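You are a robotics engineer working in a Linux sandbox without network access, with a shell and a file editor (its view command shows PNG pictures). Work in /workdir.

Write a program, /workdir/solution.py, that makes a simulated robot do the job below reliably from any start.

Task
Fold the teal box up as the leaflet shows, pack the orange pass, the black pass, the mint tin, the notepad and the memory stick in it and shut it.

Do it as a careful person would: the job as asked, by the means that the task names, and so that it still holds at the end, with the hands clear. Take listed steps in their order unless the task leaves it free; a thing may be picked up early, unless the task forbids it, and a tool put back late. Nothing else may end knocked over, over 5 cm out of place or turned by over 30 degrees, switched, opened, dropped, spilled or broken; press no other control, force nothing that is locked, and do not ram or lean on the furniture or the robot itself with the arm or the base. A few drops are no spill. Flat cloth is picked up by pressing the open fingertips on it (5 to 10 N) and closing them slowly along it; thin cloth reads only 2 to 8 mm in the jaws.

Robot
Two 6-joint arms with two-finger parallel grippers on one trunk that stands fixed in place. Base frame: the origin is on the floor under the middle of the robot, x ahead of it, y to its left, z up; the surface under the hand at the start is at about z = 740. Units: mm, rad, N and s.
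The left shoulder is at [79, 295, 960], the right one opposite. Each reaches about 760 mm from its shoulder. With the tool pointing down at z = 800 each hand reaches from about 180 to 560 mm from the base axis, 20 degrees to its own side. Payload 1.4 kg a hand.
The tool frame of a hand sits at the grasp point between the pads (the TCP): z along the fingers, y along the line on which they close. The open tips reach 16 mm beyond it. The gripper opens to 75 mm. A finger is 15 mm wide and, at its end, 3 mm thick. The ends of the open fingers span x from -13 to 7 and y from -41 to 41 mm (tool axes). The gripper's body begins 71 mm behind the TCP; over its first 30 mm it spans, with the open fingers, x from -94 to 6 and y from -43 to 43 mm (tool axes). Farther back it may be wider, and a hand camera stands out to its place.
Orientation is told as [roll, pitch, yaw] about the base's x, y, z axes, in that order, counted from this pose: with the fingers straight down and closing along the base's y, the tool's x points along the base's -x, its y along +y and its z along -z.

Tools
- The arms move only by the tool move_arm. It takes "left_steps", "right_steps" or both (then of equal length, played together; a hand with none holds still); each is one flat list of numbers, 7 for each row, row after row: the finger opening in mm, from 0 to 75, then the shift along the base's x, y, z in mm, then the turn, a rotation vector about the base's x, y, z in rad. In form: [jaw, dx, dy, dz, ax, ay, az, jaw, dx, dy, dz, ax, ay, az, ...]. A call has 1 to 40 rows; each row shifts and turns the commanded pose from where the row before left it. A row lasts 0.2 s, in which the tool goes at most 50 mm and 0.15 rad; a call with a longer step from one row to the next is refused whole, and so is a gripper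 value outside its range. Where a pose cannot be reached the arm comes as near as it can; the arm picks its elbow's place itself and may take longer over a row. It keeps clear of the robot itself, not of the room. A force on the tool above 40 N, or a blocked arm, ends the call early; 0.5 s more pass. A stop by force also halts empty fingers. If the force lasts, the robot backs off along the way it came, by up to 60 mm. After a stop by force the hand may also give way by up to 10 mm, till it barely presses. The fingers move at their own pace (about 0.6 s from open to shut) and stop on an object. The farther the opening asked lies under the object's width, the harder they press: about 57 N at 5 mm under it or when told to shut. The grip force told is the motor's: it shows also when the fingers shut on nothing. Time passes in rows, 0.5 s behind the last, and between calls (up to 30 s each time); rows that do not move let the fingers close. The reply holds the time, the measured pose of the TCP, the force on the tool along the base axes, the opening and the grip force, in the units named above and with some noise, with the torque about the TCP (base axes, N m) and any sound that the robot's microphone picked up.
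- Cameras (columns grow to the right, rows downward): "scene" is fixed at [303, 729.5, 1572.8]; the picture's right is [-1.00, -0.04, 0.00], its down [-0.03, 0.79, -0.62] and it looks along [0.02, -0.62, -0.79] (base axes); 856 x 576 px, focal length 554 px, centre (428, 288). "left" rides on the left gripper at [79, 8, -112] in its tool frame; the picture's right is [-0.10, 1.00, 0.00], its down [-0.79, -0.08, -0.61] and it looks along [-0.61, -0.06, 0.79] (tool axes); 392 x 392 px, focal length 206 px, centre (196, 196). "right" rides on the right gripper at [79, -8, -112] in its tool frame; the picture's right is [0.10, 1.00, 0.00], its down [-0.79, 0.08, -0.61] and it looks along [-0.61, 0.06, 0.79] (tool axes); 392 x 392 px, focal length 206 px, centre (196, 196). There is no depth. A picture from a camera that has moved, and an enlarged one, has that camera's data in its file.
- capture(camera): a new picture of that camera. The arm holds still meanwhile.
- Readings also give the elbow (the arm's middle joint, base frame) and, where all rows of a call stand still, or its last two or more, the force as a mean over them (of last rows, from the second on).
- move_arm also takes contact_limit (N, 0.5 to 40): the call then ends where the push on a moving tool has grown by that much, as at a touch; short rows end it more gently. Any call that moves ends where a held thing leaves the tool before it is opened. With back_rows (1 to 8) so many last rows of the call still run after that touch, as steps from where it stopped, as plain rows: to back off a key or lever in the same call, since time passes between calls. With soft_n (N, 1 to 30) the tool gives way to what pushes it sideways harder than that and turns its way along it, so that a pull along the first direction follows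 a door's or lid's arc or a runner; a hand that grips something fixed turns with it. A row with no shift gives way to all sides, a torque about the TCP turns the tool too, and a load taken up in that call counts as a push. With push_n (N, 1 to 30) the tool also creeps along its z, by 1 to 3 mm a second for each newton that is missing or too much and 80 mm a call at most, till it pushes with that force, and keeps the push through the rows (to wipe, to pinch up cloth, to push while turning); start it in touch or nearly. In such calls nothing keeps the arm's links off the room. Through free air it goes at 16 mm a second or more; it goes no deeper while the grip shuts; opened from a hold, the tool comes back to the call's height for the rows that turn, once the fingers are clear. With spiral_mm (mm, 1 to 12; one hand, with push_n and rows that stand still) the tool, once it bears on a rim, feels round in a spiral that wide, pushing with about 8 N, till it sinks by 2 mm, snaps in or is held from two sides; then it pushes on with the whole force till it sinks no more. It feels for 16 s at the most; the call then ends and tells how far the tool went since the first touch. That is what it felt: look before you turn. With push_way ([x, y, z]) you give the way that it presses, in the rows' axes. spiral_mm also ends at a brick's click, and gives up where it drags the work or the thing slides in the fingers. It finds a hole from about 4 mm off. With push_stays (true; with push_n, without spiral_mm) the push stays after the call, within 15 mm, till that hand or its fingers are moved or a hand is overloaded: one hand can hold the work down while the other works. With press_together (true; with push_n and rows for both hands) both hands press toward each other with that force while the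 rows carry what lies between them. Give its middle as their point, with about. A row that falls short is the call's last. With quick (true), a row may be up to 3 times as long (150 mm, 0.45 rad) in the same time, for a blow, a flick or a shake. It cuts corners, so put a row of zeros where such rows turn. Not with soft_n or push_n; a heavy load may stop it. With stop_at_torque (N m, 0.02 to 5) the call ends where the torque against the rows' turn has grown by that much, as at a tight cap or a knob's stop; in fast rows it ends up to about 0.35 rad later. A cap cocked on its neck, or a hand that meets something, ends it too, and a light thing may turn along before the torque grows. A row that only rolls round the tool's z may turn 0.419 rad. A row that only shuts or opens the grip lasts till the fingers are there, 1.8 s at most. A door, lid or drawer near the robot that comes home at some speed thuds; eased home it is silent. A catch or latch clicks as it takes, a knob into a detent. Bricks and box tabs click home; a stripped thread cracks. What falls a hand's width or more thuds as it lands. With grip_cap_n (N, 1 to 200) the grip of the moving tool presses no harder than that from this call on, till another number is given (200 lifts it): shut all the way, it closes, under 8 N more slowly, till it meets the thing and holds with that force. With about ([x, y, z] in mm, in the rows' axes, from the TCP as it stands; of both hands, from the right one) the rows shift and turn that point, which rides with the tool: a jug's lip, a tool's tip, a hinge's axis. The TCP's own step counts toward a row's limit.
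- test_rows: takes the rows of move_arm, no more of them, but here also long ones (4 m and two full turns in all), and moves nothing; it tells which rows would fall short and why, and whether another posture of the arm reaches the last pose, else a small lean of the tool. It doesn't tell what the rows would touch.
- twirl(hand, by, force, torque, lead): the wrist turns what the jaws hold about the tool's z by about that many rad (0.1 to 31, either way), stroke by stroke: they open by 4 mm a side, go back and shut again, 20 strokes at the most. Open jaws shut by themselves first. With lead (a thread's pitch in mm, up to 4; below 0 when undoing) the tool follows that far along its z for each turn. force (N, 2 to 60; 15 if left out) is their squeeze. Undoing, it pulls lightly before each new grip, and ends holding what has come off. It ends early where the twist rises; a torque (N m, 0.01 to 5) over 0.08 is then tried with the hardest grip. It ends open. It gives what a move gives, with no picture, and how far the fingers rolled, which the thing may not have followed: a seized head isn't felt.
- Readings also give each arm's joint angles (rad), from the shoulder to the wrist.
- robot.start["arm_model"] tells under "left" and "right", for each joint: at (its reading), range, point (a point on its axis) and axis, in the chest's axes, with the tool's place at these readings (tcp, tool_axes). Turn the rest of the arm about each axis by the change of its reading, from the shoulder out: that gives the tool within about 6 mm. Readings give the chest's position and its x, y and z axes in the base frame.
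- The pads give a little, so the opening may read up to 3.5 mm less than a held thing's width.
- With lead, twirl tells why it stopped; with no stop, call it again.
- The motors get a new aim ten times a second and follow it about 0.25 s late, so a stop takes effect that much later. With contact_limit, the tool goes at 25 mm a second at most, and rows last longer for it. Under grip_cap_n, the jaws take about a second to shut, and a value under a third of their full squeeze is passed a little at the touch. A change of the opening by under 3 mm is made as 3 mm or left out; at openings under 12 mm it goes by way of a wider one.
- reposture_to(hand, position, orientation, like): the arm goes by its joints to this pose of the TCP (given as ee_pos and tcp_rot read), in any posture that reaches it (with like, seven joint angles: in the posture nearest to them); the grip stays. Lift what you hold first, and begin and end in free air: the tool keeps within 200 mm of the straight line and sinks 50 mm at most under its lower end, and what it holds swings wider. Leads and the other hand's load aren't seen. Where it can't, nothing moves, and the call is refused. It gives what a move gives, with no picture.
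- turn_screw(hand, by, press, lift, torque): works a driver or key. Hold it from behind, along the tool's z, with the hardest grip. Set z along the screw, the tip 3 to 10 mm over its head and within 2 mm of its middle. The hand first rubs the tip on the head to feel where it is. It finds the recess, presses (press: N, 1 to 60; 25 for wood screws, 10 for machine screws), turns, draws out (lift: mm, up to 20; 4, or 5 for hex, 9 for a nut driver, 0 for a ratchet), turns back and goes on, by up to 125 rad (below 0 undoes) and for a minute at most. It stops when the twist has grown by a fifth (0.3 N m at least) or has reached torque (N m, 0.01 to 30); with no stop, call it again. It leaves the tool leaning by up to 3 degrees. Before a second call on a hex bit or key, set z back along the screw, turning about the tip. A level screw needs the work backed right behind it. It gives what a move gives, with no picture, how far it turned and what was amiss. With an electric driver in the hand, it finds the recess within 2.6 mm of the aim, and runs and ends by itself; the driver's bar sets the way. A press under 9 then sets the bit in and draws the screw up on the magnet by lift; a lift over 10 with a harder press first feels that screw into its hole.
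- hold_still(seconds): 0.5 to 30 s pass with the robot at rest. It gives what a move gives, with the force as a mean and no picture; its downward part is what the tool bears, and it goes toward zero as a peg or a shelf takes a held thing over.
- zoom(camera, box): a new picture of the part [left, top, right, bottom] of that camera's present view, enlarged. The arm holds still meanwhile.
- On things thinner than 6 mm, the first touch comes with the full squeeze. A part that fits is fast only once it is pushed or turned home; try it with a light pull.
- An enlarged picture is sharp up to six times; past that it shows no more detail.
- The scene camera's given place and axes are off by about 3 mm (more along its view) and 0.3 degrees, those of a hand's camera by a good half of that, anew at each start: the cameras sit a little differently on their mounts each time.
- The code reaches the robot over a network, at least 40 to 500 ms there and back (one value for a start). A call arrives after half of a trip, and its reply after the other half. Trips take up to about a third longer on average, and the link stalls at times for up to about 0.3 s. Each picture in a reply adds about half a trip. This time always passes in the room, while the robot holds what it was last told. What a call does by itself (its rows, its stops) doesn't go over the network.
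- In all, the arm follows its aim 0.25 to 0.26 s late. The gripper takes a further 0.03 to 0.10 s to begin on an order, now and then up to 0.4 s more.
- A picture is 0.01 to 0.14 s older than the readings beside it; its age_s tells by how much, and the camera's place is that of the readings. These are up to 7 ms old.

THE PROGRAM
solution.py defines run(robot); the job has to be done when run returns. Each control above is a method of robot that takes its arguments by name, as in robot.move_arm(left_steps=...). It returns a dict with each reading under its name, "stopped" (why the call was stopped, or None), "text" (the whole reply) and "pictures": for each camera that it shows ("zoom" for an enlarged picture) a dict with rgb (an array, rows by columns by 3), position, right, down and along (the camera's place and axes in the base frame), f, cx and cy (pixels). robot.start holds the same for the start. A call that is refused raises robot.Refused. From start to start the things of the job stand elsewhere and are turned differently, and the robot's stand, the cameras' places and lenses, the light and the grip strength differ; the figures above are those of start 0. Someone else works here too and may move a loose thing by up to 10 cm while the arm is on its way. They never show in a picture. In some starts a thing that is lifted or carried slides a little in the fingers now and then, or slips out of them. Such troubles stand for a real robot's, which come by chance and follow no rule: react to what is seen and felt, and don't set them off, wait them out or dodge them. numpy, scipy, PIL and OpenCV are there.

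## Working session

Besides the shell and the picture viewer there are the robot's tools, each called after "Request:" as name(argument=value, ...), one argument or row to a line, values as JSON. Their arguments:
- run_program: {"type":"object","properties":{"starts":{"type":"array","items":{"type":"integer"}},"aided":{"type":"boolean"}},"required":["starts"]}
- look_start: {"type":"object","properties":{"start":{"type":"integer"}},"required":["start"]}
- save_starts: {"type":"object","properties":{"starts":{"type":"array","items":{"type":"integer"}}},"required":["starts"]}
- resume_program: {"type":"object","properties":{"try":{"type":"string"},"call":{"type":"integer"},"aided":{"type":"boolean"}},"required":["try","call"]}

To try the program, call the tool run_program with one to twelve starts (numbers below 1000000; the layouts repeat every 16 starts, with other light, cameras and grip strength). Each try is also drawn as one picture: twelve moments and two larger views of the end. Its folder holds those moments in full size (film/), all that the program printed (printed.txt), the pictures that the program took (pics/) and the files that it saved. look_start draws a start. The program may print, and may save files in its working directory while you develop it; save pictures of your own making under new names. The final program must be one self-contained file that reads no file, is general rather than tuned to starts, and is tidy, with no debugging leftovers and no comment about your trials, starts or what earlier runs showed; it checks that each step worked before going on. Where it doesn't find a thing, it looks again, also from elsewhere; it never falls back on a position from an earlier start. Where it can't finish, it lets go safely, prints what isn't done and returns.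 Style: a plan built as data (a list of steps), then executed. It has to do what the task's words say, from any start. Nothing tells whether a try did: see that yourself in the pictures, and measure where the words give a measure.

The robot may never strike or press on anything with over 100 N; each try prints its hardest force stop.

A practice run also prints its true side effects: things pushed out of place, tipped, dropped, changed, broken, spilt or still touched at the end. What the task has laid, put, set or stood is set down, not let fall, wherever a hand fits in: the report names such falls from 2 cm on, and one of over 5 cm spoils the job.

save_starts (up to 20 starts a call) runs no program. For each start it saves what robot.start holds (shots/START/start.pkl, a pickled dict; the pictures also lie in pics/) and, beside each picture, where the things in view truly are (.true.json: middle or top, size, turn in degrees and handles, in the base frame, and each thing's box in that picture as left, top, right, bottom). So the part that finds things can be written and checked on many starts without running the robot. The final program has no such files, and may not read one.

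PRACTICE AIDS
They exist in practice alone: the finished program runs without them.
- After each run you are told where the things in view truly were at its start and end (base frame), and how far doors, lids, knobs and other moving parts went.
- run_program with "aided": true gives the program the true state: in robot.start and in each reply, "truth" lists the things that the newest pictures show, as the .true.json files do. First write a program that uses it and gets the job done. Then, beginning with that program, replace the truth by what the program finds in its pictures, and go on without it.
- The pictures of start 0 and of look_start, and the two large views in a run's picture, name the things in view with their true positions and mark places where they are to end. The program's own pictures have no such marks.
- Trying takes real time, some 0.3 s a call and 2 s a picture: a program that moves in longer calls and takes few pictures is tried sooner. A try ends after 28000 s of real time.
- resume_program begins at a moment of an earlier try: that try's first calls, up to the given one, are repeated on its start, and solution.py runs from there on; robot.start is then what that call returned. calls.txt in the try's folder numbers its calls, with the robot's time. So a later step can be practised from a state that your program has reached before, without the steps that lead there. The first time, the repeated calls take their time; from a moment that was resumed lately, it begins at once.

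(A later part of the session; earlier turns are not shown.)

```bash
cd /workdir/dev; cat moves.py eyes.py survey.py
```

```text
# ---------------------------------------------------------------- choosing and making moves

OTHER = dict(zip(HANDS, HANDS[::-1]))
# back, aside and up
DETOURS = [(0, 0, 0), (0, 0, 50), (40, 0, 100), (0, 90, 40), (40, 90, 110), (60, 0, 170), (50, 180, 90), (80, 120, 190)]


class Trouble(Exception):
    """A step can't go on as planned."""


class Stroke:
    """One way for a hand to do something, as named lists of points. How tells it from the others of its kind."""

    def __init__(self, jaw, touched, dislike, how, **parts):
        self.jaw, self.touched, self.dislike, self.how, self.parts = jaw, touched, dislike, how, parts
        self.points = sum(parts.values(), [])

    def placed(self, hand, move):
        """The stroke as one hand makes it, moved from where it was planned."""
        stroke = copy.copy(self)
        vars(stroke).update({part: [point.placed(move) for point in points] for part, points in self.parts.items()}, hand=hand, move=move)
        return stroke


class Ways:
    """The strokes of one kind for which the box leaves room."""

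    def __init__(self, strokes, hands=HANDS):
        points = [point for stroke in strokes for point in stroke.points]
        poses, pushes = np.array([point.pose for point in points]), np.array([point.push for point in points])
        jaws = np.array([point.jaw or stroke.jaw for stroke in strokes for point in stroke.points])
        room, kinds = np.zeros(len(points)), {}
        for k, kind in enumerate((point.box, tuple(stroke.touched)) for stroke in strokes for point in stroke.points):
            kinds.setdefault(kind, []).append(k)
        for kind, numbers in kinds.items():
            for some in np.array_split(numbers, len(numbers) // 100 + 1):
                room[some] = box_room(hand_balls(poses[some], jaws[some]), *kind)
        room = room.reshape(len(strokes), -1).min(1)
        dislikes = np.array([stroke.dislike for stroke in strokes]) - 0.6 * np.minimum(room, 1)
        self.hands, self.touched = hands, list(strokes[0].touched)
        self.strokes = list(itertools.compress(strokes, room > 0))
        self.poses, self.pushes, self.jaws = (a.reshape(len(strokes), -1, *a.shape[1:])[room > 0] for a in (poses, pushes, jaws))
        self.dislikes = (dislikes - dislikes.min())[room > 0]


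def resting_place(arm, eye):
    """The pose aside from the work at which an arm hides least of the table from an eye."""
    def hidden(place):
        misses = np.linalg.norm(np.cross((balls(arm, place, 75)[0] - eye)[:, None], rays), axis=-1)
        return round((misses < RADII[:, None]).any(0).mean(), 1)

    rays = unit(vec(*grid(range(200, 650, 30), range(-350, 351, 30), [TABLE])) - eye)
    aside = pose((260, 470 * arm.side, 990), tool(0))
    return min((turn(vec(60, 300 * arm.side, 0), UP, swing * arm.side) @ aside for swing in (0, 0.35, 0.7)), key=hidden)


class Hands:
    """Picks among ways to do a thing the one with the most room, and takes the hands there."""

    def __init__(self, body, room):
        self.body, self.room, self.arm = body, room, body.arm
        self.park = {hand: resting_place(arm, body.robot.start["pictures"]["scene"]["position"]) for hand, arm in self.arm.items()}

    def borne(self, poses, pushes):
        """The room between fingers that press down and the table's edge."""
        return np.where(pushes[..., 2] < -7, poses[..., 0, :3] @ TIP + poses[..., 0, 3] - self.room.edge, np.inf) / 15

    def hope(self, ways, move):
        """About what the best score may be at the most."""
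        some = slice(None, None, len(ways.strokes) // 150 + 1)
        poses = move @ ways.poses[some, 1::max(ways.poses.shape[1] // 5, 1)]
        room = np.min([off_stand(hand_balls(poses, 0)).min((1, 2)) / 25, self.borne(move @ ways.poses[some], ways.pushes[some]).min(1)], 0, initial=1)
        reach = np.max([posture(self.arm[hand], poses)[1].min(1) / 0.3 for hand in ways.hands], 0)
        return (np.minimum(room, reach) - ways.dislikes[some]).max(initial=-1)

    def rate(self, hand, ways, move, ignored):
        """The strokes that leave a hand room, the best first: their numbers, that room, their true and their ordered balls."""
        arm, poses = self.arm[hand], move @ ways.poses
        k = np.flatnonzero(posture(arm, poses)[1].min(1) > 0)
        poses, pushes = poses[k], ways.pushes[k] @ move[:3, :3].T
        centres, inside = balls(arm, poses, ways.jaws[k])
        told, told_inside = ordered(arm, poses, pushes, ways.jaws[k])
        room = np.min([self.room.score(centres, inside, ways.touched + ignored), told_inside / 0.1,
                       off_stand(told).min(-1) / 12, self.borne(poses, pushes)], (0, 2), initial=1)
        order = [i for i in np.argsort(ways.dislikes[k] - room, kind="stable") if room[i] > 0]
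        return k[order], room[order], centres[order], told[order]

    def best(self, works, holds, move, ignored=()):
        """The score of the best stroke, or pair of strokes for the two hands, and the strokes."""
        best = (-1.0, [])
        for hand in works.hands:
            rated = list(zip(*self.rate(hand, works, move, list(ignored))))[:24]
            if holds and rated:
                numbers, rooms, others, others_told = self.rate(OTHER[hand], holds, move, list(ignored))
            for k, room, centres, told in rated:
                if room - works.dislikes[k] <= best[0]:
                    break
                if not holds:
                    best = (room - works.dislikes[k], [(works.strokes[k], hand)])
                    continue
                if not len(numbers):
                    break
                dislikes = works.dislikes[k] + holds.dislikes[numbers]
                hopes = np.min([rooms, apart(told[1::2], others_told[:, -1], OUTERMOST).min(0) / 20 - 1], 0, initial=room) - dislikes
                for j in np.argsort(-hopes, kind="stable")[:12]:
                    if hopes[j] <= best[0]:
                        break
                    between_them = min(apart(centres, others[j, -1]).min() / 40, apart(told, others_told[j, -1]).min() / 20 - 1,
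                                       apart(told[0], others_told[j, 0]).min() / 15 - 1)
                    score = min(hopes[j], between_them - dislikes[j])
                    if between_them > 0 and score > best[0]:
                        best = (score, [(works.strokes[k], hand), (holds.strokes[numbers[j]], OTHER[hand])])
        return best[0], [stroke.placed(hand, move) for stroke, hand in best[1]]

    def route(self, hand, start, goal, jaw, other, load=None, ignored=()):
        """The score of the best way from one pose to another, past the other hand's balls, and the way. A load is points of the tool."""
        arm, room = self.arm[hand], self.room
        ends = posture(arm, np.array([start, goal]))[0]
        count = int(max(np.abs(ends[1] - ends[0]).max() / 0.12, np.linalg.norm(gap(start, goal)[:3]) / 30)) + 1
        t = np.linspace(0, 1, count + 1)
        line = pose(arm.errors[6:9]) @ arm.chain.forward(ends[0] + t[:, None] * (ends[1] - ends[0]))[0]
        line[0], line[-1] = start, goal
        best = (-np.inf, None)
        for k, (back, aside, up) in enumerate(DETOURS):
            path = line.copy()
            path[:, :3, 3] += np.minimum(1.3 * np.sin(np.pi * t), 1)[:, None] * vec(-back, aside * arm.side, up)
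            centres, inside = balls(arm, path, jaw)
            away = np.clip(np.minimum(*(np.linalg.norm(centres[:, 0] - end[0], axis=1) for end in centres[[0, -1]])) / 12, 1, 6)
            over_box = np.minimum(box_room(centres, room.box) / away, 1)
            if load is not None:
                over_box = np.minimum(over_box, [(room.box.distances(put(step, load)).min() - 9) / 20 for step in path])
            scores = np.min([room.score(centres, inside, ignored), over_box, apart(centres, other)[:, 0] / 25 - 0.8], 0)
            best = max(best, (0.7 * scores.min() + 0.3 * over_box.min() * (scores.min() > 0) - 0.03 * k, list(path[1:])), key=score_of)
            if all(along.min() > min(along[0], along[-1]) - 0.1 for along in (scores, over_box)):
                break
        return best

    def arrive(self, goals, jaws=None):
        """Takes the hands to these poses, one after the other, by way of their resting places where that is safer."""
        jaws = {hand: arm.jaw for hand, arm in self.arm.items()} | (jaws or {})
        direct = [(hand, goal) for hand, goal in goals.items()
                  if distance(self.arm[hand].goal, goal) > 2 or jaws[hand] != self.arm[hand].jaw]
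        plans = [direct, direct[::-1]] + [[(hand, self.park[hand])] + order for order in (direct, direct[::-1]) for hand, _ in direct]
        best = (-np.inf, None)
        for plan in plans:
            where, legs = {hand: arm.goal for hand, arm in self.arm.items()}, []
            for hand, goal in plan:
                other = OTHER[hand]
                blocking = balls(self.arm[other], where[other], max(jaws[other], self.arm[other].jaw))[0]
                legs.append((*self.route(hand, where[hand], goal, max(jaws[hand], self.arm[hand].jaw), blocking), hand))
                where[hand] = goal
            best = max(best, (min((leg[0] for leg in legs), default=1) - 0.05 * len(legs), legs), key=score_of)
            if best[0] > 0.5:
                break
        if best[0] < 0.2: say("route", round(best[0], 2))  # DEV
        for _, path, hand in best[1]:
            self.relax(hand, [Point(step, pace=48, jaw=jaws[hand]) for step in path], grip_cap_n=200)

    def only(self, goals=None, jaws=None):
        """Takes some hands to these poses, and the others to their resting places."""
        self.arrive(self.park | (goals or {}), jaws)

    def together(self, paths, **options):
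        stopped = self.body.move(paths, **options)
        if stopped:
            raise Trouble(f"an arm was stopped ({stopped})")

    def follow(self, hand, points, **options):
        self.together({hand: points}, **options)

    def relax(self, hand, points, **options):
        self.arm[hand].trim = np.zeros(6)
        self.follow(hand, points, **options)

    def lag(self, hand):
        arm = self.arm[hand]
        return put(arm.goal, TIP) - put(arm.now(), TIP)

    def trace(self, hand, point, within=np.inf):
        """Goes to a point, and makes up for what the fingertips fell short along its way."""
        for _ in range(5):
            self.follow(hand, [point])
            short = self.lag(hand) @ point.way
            if np.isfinite(within) and short < within:
                break
            self.arm[hand].trim[:3] += point.way * np.clip(0.8 * short, -5, 8)
            if short < within:
                break
        return short

    def retreat(self):
        """Takes the pushes off, lets go and lifts both hands clear."""
        for hand, arm in sorted(self.arm.items(), key=lambda item: -item[1].push[2]):
            arm.trim = np.zeros(6)
            still = Point(arm.goal, jaw=min(arm.width + 12, 75) if arm.width > 1 else arm.jaw)
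            self.body.move({hand: [still] * 4})
            self.body.move({hand: [still.hover(110)]})
        for hand in HANDS:
            self.body.anchor(hand)

# ---------------------------------------------------------------- seeing the box in any state

def edge_marks(spacing=6.0):
    """Points on the panels' edges: the panel, the point and the outward normal in its axes, and whether the edge is cut."""
    flat, marks = Box(np.eye(4)), []
    for k, (name, (parent, _, _, outline)) in enumerate(PANELS.items()):
        children = [j for j, panel in enumerate(PANELS.values()) if panel[0] == name]
        corners = np.c_[outline, np.zeros(len(outline))]
        for a, b in zip(corners, np.roll(corners, -1, 0)):
            length, out = np.linalg.norm(b - a), np.cross(UP, unit(b - a))
            for p in a + np.outer(np.linspace(4, length - 4, int(length / spacing)), unit(b - a)):
                shared = (flat.distances(put(flat.poses[name], p))[children] < 0.1).any()
                on_tab = name == "inner wall" and p[0] > 50 and 38 < abs(p[1]) < 79
                if length > 8 and not shared and not on_tab:
                    marks.append((k, p, out, parent is None or p[0] > 0.01))
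    return [np.array(column) for column in zip(*marks)]


def lineage(name):
    return [name] + lineage(PANELS[name][0]) if name else []


MARK_PANEL, MARK_POINT, MARK_OUT, MARK_CUT = edge_marks()
CARRIES = np.array([[crease in lineage(name) for crease in NAMES[1:]] for name in NAMES])


def placed_marks(box):
    """The edge marks and their outward normals in the room."""
    r = box.stack[MARK_PANEL, :3, :3]
    return np.einsum("njk,nk->nj", r, MARK_POINT) + box.stack[MARK_PANEL, :3, 3], np.einsum("njk,nk->nj", r, MARK_OUT)


def silhouette(box, view, camera, scale=1, some=True):
    mask = np.zeros(view.teal[::scale, ::scale].shape, np.uint8)
    corners = put(inv(camera), box.corners())
    px = (view.project(corners, np.eye(4)) * 16 / scale).astype(np.int32)
    for polygon in px[(corners[..., 2].min(1) > 5) & some]:
        cv2.fillConvexPoly(mask, cv2.convexHull(polygon), 1, shift=4)
    return mask


def in_sight(box, points, own, eye):
    """Whether the eye sees each point past all panels but its own."""
    local = box.local(np.r_[points, [eye]])
    start, way = local[:-1], local[-1] - local[:-1]
    t = -start[..., 2] / np.where(np.abs(way[..., 2]) < 1e-6, 1e-6, way[..., 2])
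    hit = start[..., :2] + t[..., None] * way[..., :2]
    blocked = (t > 0) & (t < 1) & ((hit > BOUNDS[:, 0, :2]) & (hit < BOUNDS[:, 1, :2])).all(-1)
    blocked[np.arange(len(points)), own] = False
    return ~blocked.any(1)


class Edges:
    """The box's edge marks as one camera sees them."""

    def __init__(self, box, view, camera):
        self.box, self.view, self.camera = box, view, camera
        self.points, self.out = placed_marks(box)
        self.normal = box.stack[MARK_PANEL, :3, 2]
        self.ray = unit(camera[:3, 3] - self.points)
        self.px = view.project(self.points, camera)
        self.seen = view.inside(self.px, 5) & (sample(view.hidden, self.px) < 0.1)
        rims = np.flatnonzero(self.seen & MARK_CUT & (self.points[:, 2] > TABLE + 9) & (dot(self.out, self.ray) > 0.45))
        self.rims = rims[in_sight(box, self.points[rims], MARK_PANEL[rims], camera[:3, 3])]

    def match(self, reach):
        """Finds the outline and the brown rims near where they should be: marks, points, pixels, normals, marks looked for."""
        view, along = self.view, np.cross(self.normal, self.out)
        tangent = view.project(self.points + along, self.camera) - self.px
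        n = unit(tangent[:, ::-1] * (1, -1))
        across = unit(np.cross(along, self.ray))
        size = dot(view.project(self.points + across, self.camera) - self.px, n)
        mask = silhouette(self.box, view, self.camera)
        behind, before = (sample(mask, self.px + side * n * (3 + 2 * np.abs(size))[:, None]) for side in (-1, 1))
        side = np.where(behind > before, 1, -1)
        n, across = n * side[:, None], across * (side * np.sign(size))[:, None]
        outline = np.flatnonzero(self.seen & (np.abs(behind - before) > 0.9) & (~MARK_CUT | (dot(across, self.out) > 0.1))
                                 & (sample(mask, self.px + n * (1.5 + 1.2 * np.abs(size))[:, None]) < 0.5))
        rims = self.rims[(behind * before)[self.rims] > 0.9]
        face = np.where(MARK_CUT[:, None], self.normal * np.sign(dot(self.normal, self.ray))[:, None], across)
        reach = round(max(2.5, reach * np.median(np.r_[np.abs(size[outline]), 1])))
        i, ends = teal_ends(view, self.px[outline] + n[outline] * np.abs(size[outline, None]), n[outline], reach)
        j, lines = brown_lines(view, self.px[rims], n[rims], tangent[rims], reach)
        marks = np.r_[outline[i], rims[j]]
        points = np.r_[(self.points + face * CARD / 2)[outline[i]], self.points[rims[j]]]
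        return marks, points, np.r_[ends, lines], n[marks], np.r_[outline, rims]


def teal_ends(view, px, n, reach):
    """Where the teal gives way to something lighter along each normal: which were found, and their pixels."""
    steps = np.arange(-reach - 4, reach + 4.01, 0.5)
    lines = px[:, None] + steps[:, None] * n[:, None]
    tint, teal, warmth, shown = (sliding_window_view(values, 17, 1) for values in (
        sample(view.tint, lines), sample(view.teal, lines) > 0.5, sample(view.warmth, lines), view.inside(lines) & (sample(view.hidden, lines) < 0.5)))
    ends = teal[..., 3:9].all(-1) & ~teal[..., 9:].any(-1) & shown.all(-1) & (warmth[..., 12:].mean(-1) > 0.36)
    found = np.flatnonzero(ends.any(1))
    k = np.where(ends, np.abs(steps[8:-8]), np.inf)[found].argmin(1)
    high, low = tint[found, k, 1:5].mean(1, keepdims=True), tint[found, k, 14:].mean(1, keepdims=True).clip(0)
    share = np.clip((tint[found, k, 3:14] - low) / np.maximum(high - low, 1), 0, 1).sum(1)
    return found, px[found] + n[found] * (steps[k + 3] - 0.25 + 0.5 * share)[:, None]


def brown_lines(view, px, n, tangent, reach):
    """Where a brown line on teal crosses each normal: which were found, and their pixels."""
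    steps = np.arange(-reach - 3, reach + 3.01, 0.5)
    lines = px[:, None] + steps[:, None] * n[:, None]
    ridge = sliding_window_view(np.mean([sample(view.ridge, lines + mm * tangent[:, None]) for mm in (-3, -1, 1, 3)], 0), 13, 1)
    k = (ridge[..., 3:10].mean(-1) * (1 - 0.3 * np.abs(steps[6:-6]) / reach)).argmax(1)
    ridge = ridge[np.arange(len(k)), k]
    found = np.flatnonzero((ridge[:, 4:9].max(1) > 0.08) & (k > 0) & (k < len(steps) - 13))
    middle = (ridge[found] ** 2 @ np.arange(13) / 2) / (ridge[found] ** 2).sum(1)
    return found, px[found] + n[found] * (steps[k[found]] + middle)[:, None]


def prepare(view, arms, box):
    """Marks in a picture where the arms may be, and what speaks for and against the box."""
    for centres in arms:
        local = put(inv(view.pose), centres)
        for part in PARTS:
            part = [k for k in part if local[k, 2] > 20]
            if part:
                cloud = local[part, None] + (RADII[part] + 4 + local[part, 2] / 80)[:, None, None] * SPIKES
                cv2.fillConvexPoly(view.hidden, cv2.convexHull(view.project(cloud.reshape(-1, 3), np.eye(4)).astype(np.int32)), 1)
    kernel = cv2.getStructuringElement(cv2.MORPH_ELLIPSE, (11, 11))
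    solid = cv2.morphologyEx(view.teal, cv2.MORPH_CLOSE, kernel)
    view.ridge = cv2.morphologyEx(view.warmth, cv2.MORPH_TOPHAT, kernel) * solid
    for slot in put(box.frame, SLOTS) if box.angles["front wall"] < 75 else ():
        if in_sight(box, slot, 0, view.pose[:3, 3]).any() and put(inv(view.pose), slot)[:, 2].min() > 20:
            cv2.fillConvexPoly(view.ridge, cv2.convexHull(view.project(slot).astype(np.int32)), 0)
    view.near_ridge = cv2.GaussianBlur(cv2.dilate(np.clip(view.ridge / 0.12 - 0.4, 0, 1), np.ones((5, 5))), (0, 0), 2)
    view.vote = (solid - (1 - solid) * (1 - view.hidden) * np.clip(view.red / 50 - 0.4, 0, 1))[::2, ::2].copy()


SLOTS = [grid((side * 35, side * 82), (-91, -79), [CARD]) for side in (-1, 1)]
SPIKES = unit(np.array([p for p in grid(*[(-1, 0, 1)] * 3) if any(p)], float))
_F = len(FINGER_BALLS)
PARTS = [range(_F), range(_F, FINGERS), range(FINGERS, FINGERS + 12), range(FINGERS + 12, FINGERS + 16), range(FINGERS + 16, FINGERS + 20),
         range(FINGERS + 20, FINGERS + 22), range(FINGERS + 21, FINGERS + 28)]


def likeness(box, views):
    """How well a state of the box explains the pictures (about mm2 of card)."""
    total = 0.0
    for view in views:
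        edges = Edges(box, view, view.pose)
        total += (view.vote * silhouette(box, view, view.pose, 2)).sum() * view.grain
        total += 40 * (sample(view.near_ridge, edges.px[edges.rims]) - 0.3).sum()
    return total


def varied(box, change):
    """The box with its place, its yaw and its angles changed (mm and degrees)."""
    frame = flat_pose(*(box.frame[:2, 3] + change[:2]), yaw_of(box.frame) + np.radians(change[2]))
    return Box(frame, {name: box.angles[name] + d for name, d in zip(NAMES[1:], change[3:])})


def search(box, views, ranges):
    """The state near a given one that looks most like the pictures, trying some angles over their whole ranges."""
    for view in views:
        view.grain = (2 * np.linalg.norm(view.pose[:3, 3] - box.frame[:3, 3]) / view.f) ** 2
    best = (likeness(box, views), box)
    better = lambda states: max([best] + [(likeness(state, views), state) for state in states], key=score_of)
    for step in (10, 4, 2):
        for _ in range(20):
            last, best = best, better(varied(best[1], side * step * way) for way in np.eye(3, 17) * [[1], [1], [0.3]] for side in (-1, 1))
            if best is last:
                break
        for names, (low, high) in ranges.items():
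            names = np.atleast_1d(names)
            best = better(best[1].folded(dict.fromkeys(names, angle / len(names))) for angle in np.arange(low, high + 1, 3 + step / 2))
    return best[1]


def correction(view, errors):
    return pose(errors[:3]) @ turn(view.pivot, errors[3:], 1)


def fit(start, expected, spread, views):
    """Fits the box, and small errors of the cameras, to the edges. Returns the box, its covariance, the cameras' corrections, and the marks sought and found."""
    loose = np.concatenate([spread, *[view.spread for view in views]])
    x = np.zeros(len(loose))
    x[:17] = np.r_[start.frame[:2, 3] - expected.frame[:2, 3], np.degrees(wrap(yaw_of(start.frame) - yaw_of(expected.frame))),
                   [start.angles[name] - expected.angles[name] for name in NAMES[1:]]]
    for reach in (12, 8, 5, 4, 3):
        box = varied(expected, x[:17])
        creases = np.array([box.creases[name] for name in NAMES[1:]])
        rows, offs, found, sought = [], [], [], []
        for k, view in enumerate(views):
            own = slice(17 + 6 * k, 23 + 6 * k)
            camera = correction(view, x[own]) @ view.pose
            marks, points, px, n, wanted = Edges(box, view, camera).match(reach)
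            local = put(inv(camera), points)
            pull = np.c_[n, -dot(n, local[:, :2]) / local[:, 2]] * view.f / local[:, 2:] @ camera[:3, :3].T
            row = np.zeros((len(marks), len(x)))
            row[:, :3] = np.c_[pull[:, :2], np.radians(np.cross(points - box.frame[:3, 3], pull)[:, 2])]
            row[:, 3:17] = np.radians(dot(np.cross(points[:, None] - creases[:, :3, 3], creases[:, :3, 1]), pull[:, None])) * CARRIES[MARK_PANEL[marks]]
            row[:, own] = -np.c_[pull, np.cross(points - view.pivot, pull)]
            noise = np.hypot(0.5, 0.5 * view.f / local[:, 2])
            rows.append(row / noise[:, None])
            offs.append(dot(px - view.project(points, camera), n) / noise)
            found.append(marks)
            sought.append(wanted)
        rows, offs, found, sought = map(np.concatenate, (rows, offs, found, sought))
        step = np.zeros(len(x))
        for _ in range(4):
            weights = 0.25 / (1 + ((offs - rows @ step) / (reach - 1)) ** 2) ** 2
            covariance = np.linalg.inv(rows.T * weights @ rows + np.diag(loose ** -2.0))
            step = covariance @ (rows.T @ (weights * offs) - x / loose ** 2)
        x += step
    good = np.abs(offs - rows @ step) < 2
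    count = lambda marks: np.bincount(MARK_PANEL[marks], minlength=len(NAMES))
    corrections = [correction(view, errors) for view, errors in zip(views, x[17:].reshape(-1, 6))]
    return varied(expected, x[:17]), covariance[:17, :17], corrections, count(sought), count(found[good])


# ---------------------------------------------------------------- finding the blank and the leaflet, and the robot's own errors

def locate(view, box, spread):
    """Fits the flat blank to one picture whose camera may be off by a spread. Returns the box and the camera's correction."""
    view.pivot, view.spread = view.pose[:3, 3].copy(), np.repeat(spread, 3)
    box, _, (correction,), _, _ = fit(box, box, np.r_[(0.01, 0.01, 0.01) if spread[0] > 1 else (15, 15, 4), [0.01] * 14], [view])
    return box, correction


def find_blank(view):
    """The flat blank in a picture of the whole table, and the share of it that was seen."""
    cell = 5.0
    x, y = np.meshgrid(np.arange(-150, 1150, cell), np.arange(-900, 900, cell))
    px = view.project(np.dstack([x, y, np.full_like(x, TABLE + CARD)]))
    teal = sample(view.teal, px) * view.inside(px)
    best = (-np.inf, None)
    for yaw in np.radians(np.arange(0, 360, 3)):
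        shape = np.zeros((171, 171), np.uint8)
        for corners in Box(flat_pose(0, 0, yaw)).corners()[..., :2] / cell + 85:
            cv2.fillConvexPoly(shape, cv2.convexHull((16 * corners).astype(np.int32)), 1, shift=4)
        pattern = 2.5 * shape - 1.5 * cv2.dilate(shape, np.ones((9, 9), np.uint8))
        _, score, _, (i, j) = cv2.minMaxLoc(cv2.matchTemplate(teal, pattern.astype(np.float32), cv2.TM_CCORR))
        best = max(best, (score / shape.sum(), (x[0, i + 85], y[j + 85, 0], yaw)), key=score_of)
    return locate(view, Box(flat_pose(*best[1])), (0.01, 1e-5))[0], best[0]


def outline_of(box):
    """Points on the flat blank's outline, and their outward normals."""
    points, out = placed_marks(box)
    free = box.distances(points + 7 * out).min(1) > 5
    return points[free], out[free]


def match_outline(view, box):
    """The blank's edges in a picture whose camera may be some degrees off: points, pixels and normals."""
    points, out = outline_of(box)
    inner, outer = view.project(points - 7 * out), view.project(points + 7 * out)
    shifts = np.array(grid(*[range(-36, 37, 3)] * 2))[:, None]
    best = (-1, None)
    for roll in np.radians(np.arange(-6, 7, 2)):
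        a, b = [(px - view.centre) @ rot((0, 0, roll))[:2, :2].T + view.centre + shifts for px in (inner, outer)]
        hits = (sample(view.teal, a) * (1 - sample(view.teal, b)) * view.inside(a) * view.inside(b)).sum(1)
        k = hits.argmax()
        best = max(best, (hits[k], vec(shifts[k, 0, 1] / view.f, -shifts[k, 0, 0] / view.f, -roll)), key=score_of)
    view.pose = view.pose @ pose(r=rot(best[1]))
    camera = locate(view, box, (10, 0.04))[1] @ view.pose
    _, points, px, n, sought = Edges(box, view, camera).match(3)
    good = np.abs(dot(view.project(points, camera) - px, n)) < 1.2
    return (points[good], px[good], n[good]) if good.sum() > max(25, 0.5 * len(sought)) else None


def fit_arm(arm, shots):
    """Sets the arm's errors to those that best explain its camera's pictures. Returns each picture's misfit (px)."""
    def offsets(x):
        errors = Arm.USUAL + x[:-1] * Arm.SPREAD
        return [dot(view.project(points[::2], arm.camera(view.stance, view.mount, errors)) - px[::2], n[::2]) + 0.4 * (x[-1] - 1)
                for view, (points, px, n) in shots]

    def misfit(x):
        return np.r_[np.concatenate([off / np.sqrt(1.5 ** 2 + np.mean(off ** 2)) for off in offsets(x)]), x]

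    x = least_squares(lambda x: np.r_[np.concatenate(offsets(x)) / 10, x], np.zeros(len(Arm.USUAL) + 1), max_nfev=6).x
    x = least_squares(misfit, x, max_nfev=15).x
    arm.errors = Arm.USUAL + x[:-1] * Arm.SPREAD
    arm.goal = moved(arm.now(), gap(arm.read, arm.told))
    arm.bias = x[-1]  # DEV
    return np.array([np.sqrt(np.mean(off ** 2)) for off in offsets(x)])


def looking(arm, target, r, away):
    """The tool's pose from which its camera has a point well clear of the fingers in its picture."""
    return at(target, r, vec(79, 8 * arm.side, -112) + away * vec(-0.3, 0, 0.95))


def survey_poses(arm, room, count=9):
    """Varied poses from which the hand's camera sees much of the blank's outline."""
    box, options = room.box, []
    marks = outline_of(box)[0][::4]
    for yaw, lean, toward, u, v, away in np.random.default_rng(1).uniform((-75, 0, 0, -100, -150, 210), (75, 30, 360, 100, 250, 330), (900, 6)):
        goal = looking(arm, put(box.frame, (u, v, 0)), tool(yaw - 45 * arm.side, lean, toward), away)
        x, y, z = (put(inv(goal), marks) - (79, 0, -112)).T
        seen = (np.abs(y) < 0.8 * z) & (x < 0.08 * z) & (x > -0.65 * z)
        if goal[2, 3] > 830 and 220 < goal[0, 3] < box.frame[0, 3] + 50 and arm.side * goal[1, 3] > -170 and seen.mean() > 0.3:
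            options += [goal] * bool(room.score(*balls(arm, goal, 75)) > 0.9)
    chosen = [max(options, key=lambda p: p[2, 3] - 300 * p[2, 2])]
    while len(chosen) < count:
        chosen.append(max(options[:80], key=lambda p: min(distance(p, c, 250) for c in chosen)))
    tour = [chosen.pop(0)]
    while chosen:
        tour.append(chosen.pop(int(np.argmin([distance(tour[-1], p, 250) for p in chosen]))))
    return tour
```

```bash
cd /workdir/dev; cat things.py look.py ways.py
```

```text
# ---------------------------------------------------------------- finding the loose things and the leaflet

# Each thing's hue (None for black), and the blocks of it that have this colour: lowest and highest corner.
_PASS = [((-26, -42, 11), (26, 35, 12)), ((-33.5, -10.5, 3), (33.5, 10.5, 16))]
LOOKS = {"orange pass": ((11, 36), _PASS), "black pass": (None, _PASS), "mint tin": ((100, 165), [((-30, -23, 12), (30, 23, 19))]),
         "notepad": ((42, 75), [((-25.5, -19, 0), (25.5, 19, 18))]), "memory stick": ((-20, 10), [((-35, -15, 0), (35, 15, 18))])}


def coloured(view, name):
    """The outlines of the patches in a picture that have a thing's colour."""
    hue, saturation, value = cv2.split(cv2.cvtColor(cv2.GaussianBlur(view.rgb, (0, 0), 0.7), cv2.COLOR_RGB2HSV))
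    if LOOKS[name][0]:
        low, high = LOOKS[name][0]
        masks = [((hue - low) % 360 < high - low) & (saturation > (0.27 if name == "mint tin" else 0.42)) & (value > 22)]
    else:
        around = np.minimum(cv2.morphologyEx(value, cv2.MORPH_CLOSE, np.ones((81, 81))), 205)
        masks = [(value < share * around) & (view.tint < 0.2 * value + 6) for share in (0.3, 0.42, 0.56)]
    outlines = lambda mask: cv2.findContours(mask.astype(np.uint8), cv2.RETR_EXTERNAL, cv2.CHAIN_APPROX_NONE)[0]
    for mask in masks:
        for outline in outlines(mask & (view.hidden < 0.5)):
            size = np.sqrt(cv2.contourArea(outline))
            if size > 5:
                brush = cv2.getStructuringElement(cv2.MORPH_ELLIPSE, (7, 7)) if size > 40 else np.ones((3, 3))
                yield from outlines(cv2.morphologyEx(cv2.fillPoly(np.zeros(mask.shape, np.uint8), [outline], 1), cv2.MORPH_OPEN, brush))


def on_level(view, px, z):
    ray = view.pose[:3, :3] @ np.r_[(px - view.centre) / view.f, 1]
    return view.pose[:3, 3] + ray * (z - view.pose[2, 3]) / min(ray[2], -0.01)


def ground(box, point):
    """The height on which a thing lies at a place."""
    return TABLE + CARD * (box.distances(vec(*point[:2], TABLE + 1))[0] < 1)


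def candidates(view, name, box):
    """For each patch of a thing's colour, how well the thing's shape fits it (0 to 1) and its frame there."""
    blocks = np.array([grid(*zip(*block)) for block in LOOKS[name][1]], float)
    raised = box.corners()[..., 2].max(1) > TABLE + 25
    shown = np.pad((view.hidden < 0.5) & (silhouette(box, view, view.pose, some=raised) == 0), 30)
    for outline in coloured(view, name):
        middle = on_level(view, outline.mean((0, 1)), TABLE + 13)
        area = cv2.contourArea(outline) * (put(inv(view.pose), middle)[2] / view.f) ** 2
        if not (len(outline) > 20 and 0.25 < area / np.prod(SIZES[name][:2]) < 2.5 and 165 < middle[0] < 900 and -660 < middle[1] < 760):
            continue
        corner, z = outline.min((0, 1)) - 30, ground(box, middle)
        patch = cv2.fillPoly(np.zeros(np.ptp(outline, axis=(0, 1))[::-1] + 60, np.uint8), [outline - corner], 1)
        counted = shown[corner[1] + 30:, corner[0] + 30:][:len(patch), :patch.shape[1]] | patch

        def overlap(place):
            frame, shape = pose((*place[:2], z), rot((0, 0, np.radians(place[2])))), np.zeros_like(patch)
            for px in view.project(put(frame, blocks)) - corner:
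                cv2.fillConvexPoly(shape, cv2.convexHull((16 * px).astype(np.int32)), 1, shift=4)
            both, either, either_shown = map(np.count_nonzero, (shape & patch, shape | patch, (shape | patch) & counted))
            return both / (0.3 * either + 0.7 * either_shown), frame, place

        fits = [overlap(vec(*middle[:2], yaw)) for yaw in range(0, 360, 20)]
        for step, count in ((6, 12), (4, 8), (3, 6), (3, 4), (2, 4), (2, 4), (2, 3), (1, 3), (1, 2), (1, 2), (1, 2), (0.5, 2), (0.5, 1)):
            fits = [max([f] + [overlap(f[2] + step * way) for way in np.r_[np.eye(3), -np.eye(3)]], key=score_of) for f in fits]
            fits = sorted(fits, key=score_of)[-count:]
        yield fits[0][:2]


def find_leaflet(views, box):
    """The leaflet's frame: that of the leaning plane on which its teal drawings lie alike in several pictures."""
    drawings = [view.teal * (1 - view.hidden) * (1 - cv2.dilate(silhouette(box, view, view.pose), np.ones((9, 9)))) for view in views]
    spots = np.array(grid([0], range(-520, 521, 8), range(15, 260, 8)), float)
    best = (0, None)
    for x, yaw in grid(np.arange(box.frame[0, 3] + 100, 900, 6), np.radians(range(-24, 25, 3))):
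        frame = flat_pose(x, 0, yaw) @ pose(r=rot((0, np.radians(27), 0)))
        votes = sum(sample(teal, view.project(put(frame, spots))) for teal, view in zip(drawings, views)) > 1.5
        best = max(best, (votes.sum(), frame, votes), key=score_of)
    return best[1] @ pose((0, np.percentile(spots[best[2], 1], (1, 99)).mean(), 0)) if best[0] > 60 else None


# ---------------------------------------------------------------- looking

class Eyes:
    """Keeps the room as the cameras show it."""

    def __init__(self, hands):
        self.hands, self.body, self.room = hands, hands.body, hands.room
        self.wide = View(self.body.robot.start["pictures"]["scene"])
        self.off = dict.fromkeys(HANDS, np.eye(4))

    def take(self, camera, points=None):
        """A picture that is ready for matching; the scene's is enlarged to some points."""
        crop = None
        if camera == "scene" and points is not None:
            px, size = self.wide.project(points).reshape(-1, 2), vec(*self.wide.teal.shape[::-1])
            half = size * np.clip(((np.ptp(px, axis=0) + 50) / size).max(), 0.25, 1) / 2
            middle = np.clip((px.min(0) + px.max(0)) / 2, half, size - half)
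            crop = np.r_[middle - half, middle + half].round().tolist()
        view = self.body.look(camera, crop)
        keep(self.hands, camera, view)  # DEV
        prepare(view, [balls(arm, arm.now(), arm.width)[0] for arm in self.body.arm.values()], self.room.box)
        view.camera = camera
        if camera == "scene":
            view.pivot, view.spread = view.pose[:3, 3].copy(), np.repeat((0.5, 0.0008), 3)
        else:
            view.pivot, view.spread = put(self.body.arm[camera].now(), TIP), np.repeat((1.8, 0.007), 3)
        return view

    def visit(self, hand, target, away=220, swing=0):
        """Takes a hand to where its camera sees a point from above, and gives that picture; None where it can't."""
        arm, options = self.hands.arm[hand], []
        for yaw, lean, more in grid((0, -25, 25, -50, 50, -80, 80), (0, 15, 30, 45), (0, 50, 110)):
            heading = bearing(arm, target)
            goal = looking(arm, target, tool(heading + swing + yaw, lean, heading), away + more)
            centres, inside = balls(arm, goal, 75)
            room = min(1, self.room.score(centres, inside), box_room(centres, self.room.box) / 3)
            options.append((room - abs(yaw) / 300 - lean / 150 - more / 400, room, goal))
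        _, room, goal = max(options, key=score_of)
        if room < 0.3:
            return None
        other = self.hands.arm[OTHER[hand]]
        crowded = apart(balls(arm, goal, 75)[0], balls(other, other.goal, 75)[0]).min() < 70
        (self.hands.only if crowded else self.hands.arrive)({hand: goal}, {hand: 75})
        return self.take(hand)

    def survey(self):
        """Finds the blank, the errors of the scene camera and of the arms, the leaflet and the loose things."""
        for camera in ("scene", *HANDS) * 2:
            self.hands.only()
            view = self.take(camera) if camera == "scene" else self.visit(camera, vec(400, 0, TABLE), 400)
            blank, share = find_blank(view) if view else (None, 0)
            if share < 0.25:
                continue
            self.room.box = blank
            self.hands.only()
            view = self.take("scene", blank.corners())
            self.room.box = blank = locate(view, blank if camera == "scene" else search(blank, [view], {}), (0.01, 1e-5))[0]
            self.body.scene = locate(view, blank, (3, 0.005))[1] @ self.body.scene
            world(blank)  # DEV
            ahead = [self.calibrate(hand) for hand in HANDS]
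            if all(ahead):
                break
        else:
            raise Trouble("the flat box wasn't found")
        leaflet = find_leaflet(ahead + [self.take("scene")], blank)
        if leaflet is not None:
            self.room.things["leaflet"] = leaflet
        self.seek(list(LOOKS))
        for name in LOOKS:
            self.inspect(name)
        self.room.edge = min(blank.frame[0, 3] - 160, *(frame[0, 3] - 30 for frame in self.room.things.values()))
        across = [frame[1, 3] for frame in self.room.things.values()]
        self.room.span = min(across) - 60, max(across) + 60
        say("survey edge", round(self.room.edge), *[f"{k[:3]}{xyyaw(f).round()}" for k, f in self.room.things.items()])

    def calibrate(self, hand):
        """Learns an arm's errors from pictures of the flat blank. If they agree, gives a picture of what lies beyond it."""
        arm, shots, view = self.hands.arm[hand], [], None
        for goal in survey_poses(arm, self.room):
            self.hands.arrive({hand: goal}, {hand: 75})
            shot = self.take(hand)
            edges = match_outline(shot, self.room.box)
            if edges:
                shots.append((shot, edges))
                if len(shots) in (1, 3):
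                    fit_arm(arm, shots)
        while len(shots) > 4 and not view:
            misfit = fit_arm(arm, shots)
            shots.pop(misfit.argmax())
            if misfit.max() < 0.8:
                self.hands.arrive({hand: pose((330, 230 * arm.side, 1010), tool(-20 * arm.side, 48, -20 * arm.side))})
                view = self.take(hand)
        self.hands.only()
        return view

    def spot(self, name, view, least=0.68, misses=()):
        """Notes where a picture shows a thing; places of misses count less. Gives the likeness, or 0 where that is too little.
        Among the box's shadows, a poor match can only confirm the place at which the thing was laid."""
        known, options = self.room.things.get(name), [(0, None)]
        for likeness, frame in candidates(view, name, self.room.box) if view else ():
            if likeness > 0.8 or name not in self.room.laid or min(frame[2, 3], known[2, 3]) == TABLE:
                options.append((likeness - 0.07 * sum(distance(frame, miss, 0) < 30 for miss in misses), frame))
            elif distance(frame, known, 0) < 25:
                options.append((likeness + 0.15, known))
        likeness, frame = max(options, key=score_of)
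        if likeness > least:
            self.room.things[name] = frame
        if view: spotted(name, view, likeness, frame)  # DEV
        return likeness * (likeness > least)

    def seek(self, names, misses=()):
        """Looks for things from more and more places, till all are found."""
        def pictures():
            self.hands.only(jaws=dict.fromkeys(HANDS, 75))
            yield from map(self.take, ("scene", *HANDS))
            box = self.room.box
            for hand in HANDS:
                yield self.visit(hand, box.frame[:3, 3], 280)
            for (x, y), (hand, arm) in grid([(560, 400), (330, 420), (560, 120), (280, 120), (450, 600)], self.hands.arm.items()):
                yield self.visit(hand, vec(x, y * arm.side, TABLE), 330)

        for view in pictures():
            names = [name for name in names if not self.spot(name, view, misses=misses)]
            if not names:
                return
        raise Trouble(f"the {' and the '.join(names)} can't be found")

    def inspect(self, name):
        """Finds a thing, and makes sure of it by a close look."""
        misses = []
        for _ in range(6):
            likeness = 0
            for swing in (0, 40, -40):
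                place = self.room.things[name][:3, 3]
                if likeness <= 0.78 and (likeness or misses or not swing):
                    likeness = self.spot(name, self.visit(nearer(place), place, 200, swing), likeness or 0.68) or likeness
            if likeness:
                return
            misses.append(self.room.things[name])
            self.seek([name], misses[1:])
        raise Trouble(f"the {name} can't be made out")

    def see(self, ranges=None, visits=4):
        """Brings the box up to date. Ranges are the limits of the angles that may have changed much."""
        ranges, box = ranges or {}, self.room.box
        loose = [name for names in ranges for name in np.atleast_1d(names)]
        fast = {"back wall", "lid", *["front wall"] * int(box.angles["front wall"] < 3)} - set(loose) | set(LATCHED if box.latched else ())
        spread = np.r_[25, 25, 8, [0.2 if name in fast else 25 if name in loose else 1.5 if abs(box.angles[name]) < 3 else 3 for name in NAMES[1:]]]
        near = [hand for hand, arm in self.body.arm.items() if distance(arm.goal, self.hands.park[hand]) > 50]
        views = [self.take(camera, box.corners()) for camera in near + ["scene"]]
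        for visit in range(visits + 1):
            found, covariance, corrections, sought, seen = fit(search(box, views, ranges), box, spread, views)
            unsure = [names for names in ranges if not settled(found, np.atleast_1d(names), covariance, sought, seen)]
            lost = seen.sum() < max(40, 0.5 * sought.sum())
            saw(found, views, ranges, covariance, corrections, sought, seen)  # DEV
            self.room.box = found
            if visit == visits or not lost and (not unsure or visit >= 2):
                break
            panel = "floor" if lost else np.atleast_1d(unsure[0])[-1]
            target = found.corners()[NAMES.index(panel)].mean(0)
            view = self.visit((nearer(target), OTHER[nearer(target)])[visit % 2], target, 290 if lost else 210, 40 * (visit // 2))
            views += [view] * bool(view)
        self.off |= {view.camera: inv(correction) for view, correction in zip(views, corrections)}

    def move_for(self, hand, planned=HOME):
        """What takes strokes from where they were planned to the box, as this hand has to aim at it."""
        return self.off[hand] @ self.room.box.frame @ inv(planned)


def settled(box, names, covariance, sought, seen):
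    """Whether the pictures tell well enough how far these creases are folded together."""
    pick = np.isin(NAMES, names)
    weights, angle = np.r_[0, 0, pick], sum(box.angles[name] for name in names)
    matters = 1 if "ear" in names[0] or angle > 40 else 0.5
    return np.sqrt(weights @ covariance @ weights) * matters < 3.5 and seen[pick].sum() >= 0.4 * sought[pick].sum()


def bearing(arm, point):
    return np.degrees(np.arctan2(point[1] - 300 * arm.side, point[0] - 60))


def stretch(frame):
    """How far a place lies from the nearer shoulder."""
    return np.hypot(frame[0, 3] - 60, abs(frame[1, 3]) - 300)


def nearer(point):
    return "left" if point[1] > 0 else "right"


# ---------------------------------------------------------------- ways to work on the box

PALM = vec(-98, 0, -62)
NUDGE = 3.0


def leaning(crease, yaw, out, along):
    """The tool turned by yaw in a level crease's axes, its fingers swung outward and along the crease (degrees)."""
    return crease[:3, :3] @ rot((0, -np.radians(out), 0)) @ rot((np.radians(along), 0, 0)) @ tool(yaw)


def standing(point, r):
    """The pose in which the closed fingers stand on a point."""
    return at(point + UP * (16 * r[2, 2] - (FINGER_EDGES @ r[2]).min()), r)


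def tiptoe(point, r):
    """The pose in which the lowest edge of the closed fingers stands on a point."""
    heights = FINGER_EDGES @ r[2]
    return at(point, r, np.average(FINGER_EDGES, 0, np.exp(2 * (heights.min() - heights))))


def touching(box, name, r, tip, way):
    """The pose in which the closed fingers, slid back along way from the place tip, just touch a panel."""
    edges = FINGER_EDGES @ r.T
    origin = tip - r[:, 2] * 16
    origin[2] = tip[2] - edges[:, 2].min()
    panel = inv(box.poses[name])
    d = panel[:3, :3] @ way
    t = (BOUNDS[NAMES.index(name)][:, None] - put(panel, origin + edges)) / np.where(np.abs(d) < 1e-6, 1e-6, d)
    enter, leave = t.min(0).max(1), t.max(0).min(1)
    return pose(origin + way * (leave[enter < leave].max() if (enter < leave).any() else 0), r)


def presses(panel, spots, boxes, force, drag=0.0):
    """Ways to press the closed fingers on spots of a flat panel while the box goes through some states."""
    strokes = []
    for yaw, lean in grid(range(0, 360, 45), [(0, 0)] + grid((18, 34), range(0, 360, 45))):
        upright = standing(CARD * UP, tool(yaw, *lean))
        for spot in spots:
            poses = [box.frame @ pose((*spot, 0)) @ upright for box in boxes]
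            ways = [FREE] + [unit(b[:3, 3] - a[:3, 3]) for a, b in zip(poses, poses[1:])]
            points = [Point(p, drag * way - force * UP, 8, box) for p, way, box in zip(poses, ways, boxes)]
            strokes.append(Stroke(0, [panel], lean[0] / 400, (*spot, yaw, *lean), come=[points[0].hover()], press=points))
    return Ways(strokes)


def floor_holds(before, after, force=14, spots=grid((-72, -25, 25, 72), (-55, 0, 55))):
    return presses("floor", spots, [before, after], force)


def wall_holds(box, name):
    """Ways to hold a side between the jaws."""
    strokes = []
    for how in grid((-90, 90), (-32, -16, 0, 16, 32), (-70, -50, 50, 70)):
        yaw, tilt, along = how
        grip = Point(at(put(box.poses[name], (26, along, 0)), leaning(box.creases[name], yaw, box.angles[name] - 90, tilt)), -6 * UP, 10, box)
        strokes.append(Stroke(26, [name], abs(tilt) / 400, how, come=[grip.hover(80)], press=[grip]))
    return Ways(strokes)


class Straddle:
    """Open fingers over a short panel: one stands on its parent, back from the crease, the other moves the panel."""

    def __init__(self, box, name, yaw, lean, along):
        self.box, self.name, self.yaw, self.lean, self.along = box, name, yaw, lean, along
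        self.names = FRONT[1:] if name == "wall top" else (name,)
        self.length = sum(LENGTH[name] for name in self.names)
        self.angle = max(sum(box.angles[name] for name in self.names), 0)
        self.span = self.length * np.cos(np.radians(self.angle))

    def point(self, back, swing, width, angle=None, press=21.0, thrust=0.0, squeeze=0.0, rock=0.0):
        crease = self.box.creases[self.name]
        r = leaning(crease, self.yaw, swing, self.lean + rock)
        heel = vec(-np.clip(20 * r[2, 0] * np.cos(np.radians(swing)), -6, 6), -np.sign(r[:, 1] @ crease[:3, 0]) * (width / 2 + 3), 16)
        state = self.box if angle is None else self.box.folded(dict.fromkeys(self.names, angle / len(self.names)))
        return Point(at(put(crease, (-back - 3, self.along, CARD / 2)), r, heel), -press * UP - thrust * crease[:3, 0], 8,
                     state, -crease[:3, 0], width - squeeze, heel)

    def land(self, back, width):
        return self.point(back, -1, width).landing()

    def meet(self, back, width):
        """Sets the outer fingertip on the table and draws it up against the panel's edge."""
        near, far = (self.point(back + more, -6, width, press=3, thrust=thrust) for more, thrust in ((-9, 0), (NUDGE, 2)))
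        raised = pose(UP * ((width + 6) * np.sin(np.radians(6)) - CARD))
        near, far = (point.placed(raised)._replace(contact=point.contact * (1, -1, 1), pace=4) for point in (near, far))
        return near.landing() + [far]

    def pry(self, back, width, press=24):
        """Lifts the panel by the grip of one pad on its edge."""
        return [self.point(back, swing, width, self.angle + swing + 6, min(press, 32 - swing / 2), thrust=3, squeeze=9) for swing in range(0, 28, 3)]

    def rocking(self, back, width):
        """Lets the gripped edge walk up the pad."""
        return [self.point(back, -1, width, thrust=2, squeeze=10, rock=rock) for rock in (4, 8, 8, 0, -8, -8, 0, 8, 8, 0, -8, -8, 0, 0)]

    def over(self, back, angle):
        """The point at which the moving finger has pushed the panel past upright to an angle."""
        a = np.radians(angle)
        arc = np.degrees(np.arctan2(0.65 * back * np.sin(a) - CARD * np.cos(a), back + 0.65 * back * np.cos(a)))
        swing = min(angle - 90, 30, arc if angle > 130 else 90)
        width = (CARD / 2 * (1 + np.cos(a)) + back * np.sin(a)) / np.sin(a - np.radians(swing))
        return self.point(back, swing, width, angle, squeeze=2)

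    def release(self, back, swing, width, jaw):
        opening = [self.point(back, swing, w, press=16) for w in np.linspace(width, jaw, int(max(jaw - width, 0)) // 9 + 2)[1:]]
        return opening + opening[-1:] + opening[-1].lifting()


def pushing(box, name, peak, r, spot, count=8):
    """The points at which the closed fingers push a panel round, at a spot of it."""
    points = []
    for angle in np.r_[np.linspace(box.angles[name], peak - 8, count), peak]:
        state = box.folded({name: angle})
        way = state.poses[name][:3, 2]
        force = moment(box, name, angle) / spot[0] + ("side" in name) * np.interp(angle, (135, 150), (0, 11))
        points.append(Point(touching(state, name, r, put(state.poses[name], (*spot, 0)), -way), force * way, 6, state, way))
    return points


def lid_point(box, r, along, back, lid, down):
    """The point at which the closed fingers hold the lid in a state, their tips some way under its end."""
    state = box.folded({"back wall": back, "lid": lid})
    plate = state.poses["lid"]
    normal = plate[:3, 2]
    if back + lid < 90:
        tip, way = put(plate, (LENGTH["lid"], along, 0)) - down * UP, state.frame[:3, 1]
    else:
        tip, way = put(plate, (LENGTH["lid"] - down, along, 0)), -normal
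    return Point(touching(state, "lid", r, tip, way), normal, 10, state, normal)


def grips(name):
    """Ways to take a thing: the tool's pose in the thing's axes, the width between the jaws, and a dislike."""
    length, breadth, _ = SIZES[name]
    # the jaws' yaw, where the fingertips go, the width, a dislike
    if "pass" in name:
        holds = [(0, (0, 0, 10), 21, 0)]
    elif "stick" in name:
        holds = [(0, (x, 0, 7), breadth, 0) for x in (-16, 16)]
    else:
        holds = [(0, (0, 0, 5), breadth, 0), (90, (0, 0, 5), length, 0.1)]
    options = []
    for (yaw, spot, width, dislike), flip, lean, tilt in grid(holds, (0, 180), range(-36, 37, 12), (0, -12, 12)):
        if tilt == 0 if abs(lean) < 30 else "pass" not in name:
            r = rot((0, 0, np.radians(yaw + flip))) @ rot((np.radians(tilt), 0, 0)) @ tool(0, lean)
            options.append((standing(spot + UP * abs(r[2, 1]) * width / 3, r), width, dislike + abs(lean) / 150 + abs(tilt) / 50))
    return options


def carries(box, name, start, goals, neighbours=(), hands=HANDS):
    """Ways to carry a thing from its frame to one of some others, each of them with a dislike."""
    strokes = []
    for (grip, width, dislike), (goal, worse) in grid(grips(name), goals):
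        take, lay = (Point(frame @ grip, -2 * UP, 5, box) for frame in (start, goal))
        over = [point.hover(85 if frame[2, 3] > TABLE else 52) for point, frame in ((take, start), (lay, goal))]
        fingers = hand_balls(lay.pose, width + 7)[:FINGERS]
        room = min([6] + [(off_block(fingers, frame, size) - RADII[:FINGERS]).min() for other, frame in neighbours for size in blocks(other)])
        strokes.append(Stroke(width + 7, [name, "floor"], dislike + worse - room / 40, (width, goal), come=over[:1], take=[take], over=over[1:], lay=[lay]))
    return Ways(strokes, hands)


def drags(box, name, frame, heading, goals):
    """Ways to draw a thing along the table to one of some frames, with the closed fingers on its top."""
    strokes = []
    for (goal, dislike), yaw, lean, aside in grid(goals, range(0, 360, 90), (0, 15, 30, 40, 50, 60), (0, -70, 70)):
        top = Point(tiptoe(put(frame, (0, 0, 18)), tool(heading + aside + yaw, lean, heading + aside)), -6 * UP, 6, box)
        shift = gap(frame, goal)[:3]
        end = top.clear(shift, 6)._replace(push=top.push + 3 * unit(shift))
        strokes.append(Stroke(0, [name], dislike + lean / 300 + abs(aside) / 700, (yaw, lean, aside), come=[top.hover()], press=[top, end]))
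    return Ways(strokes)
```

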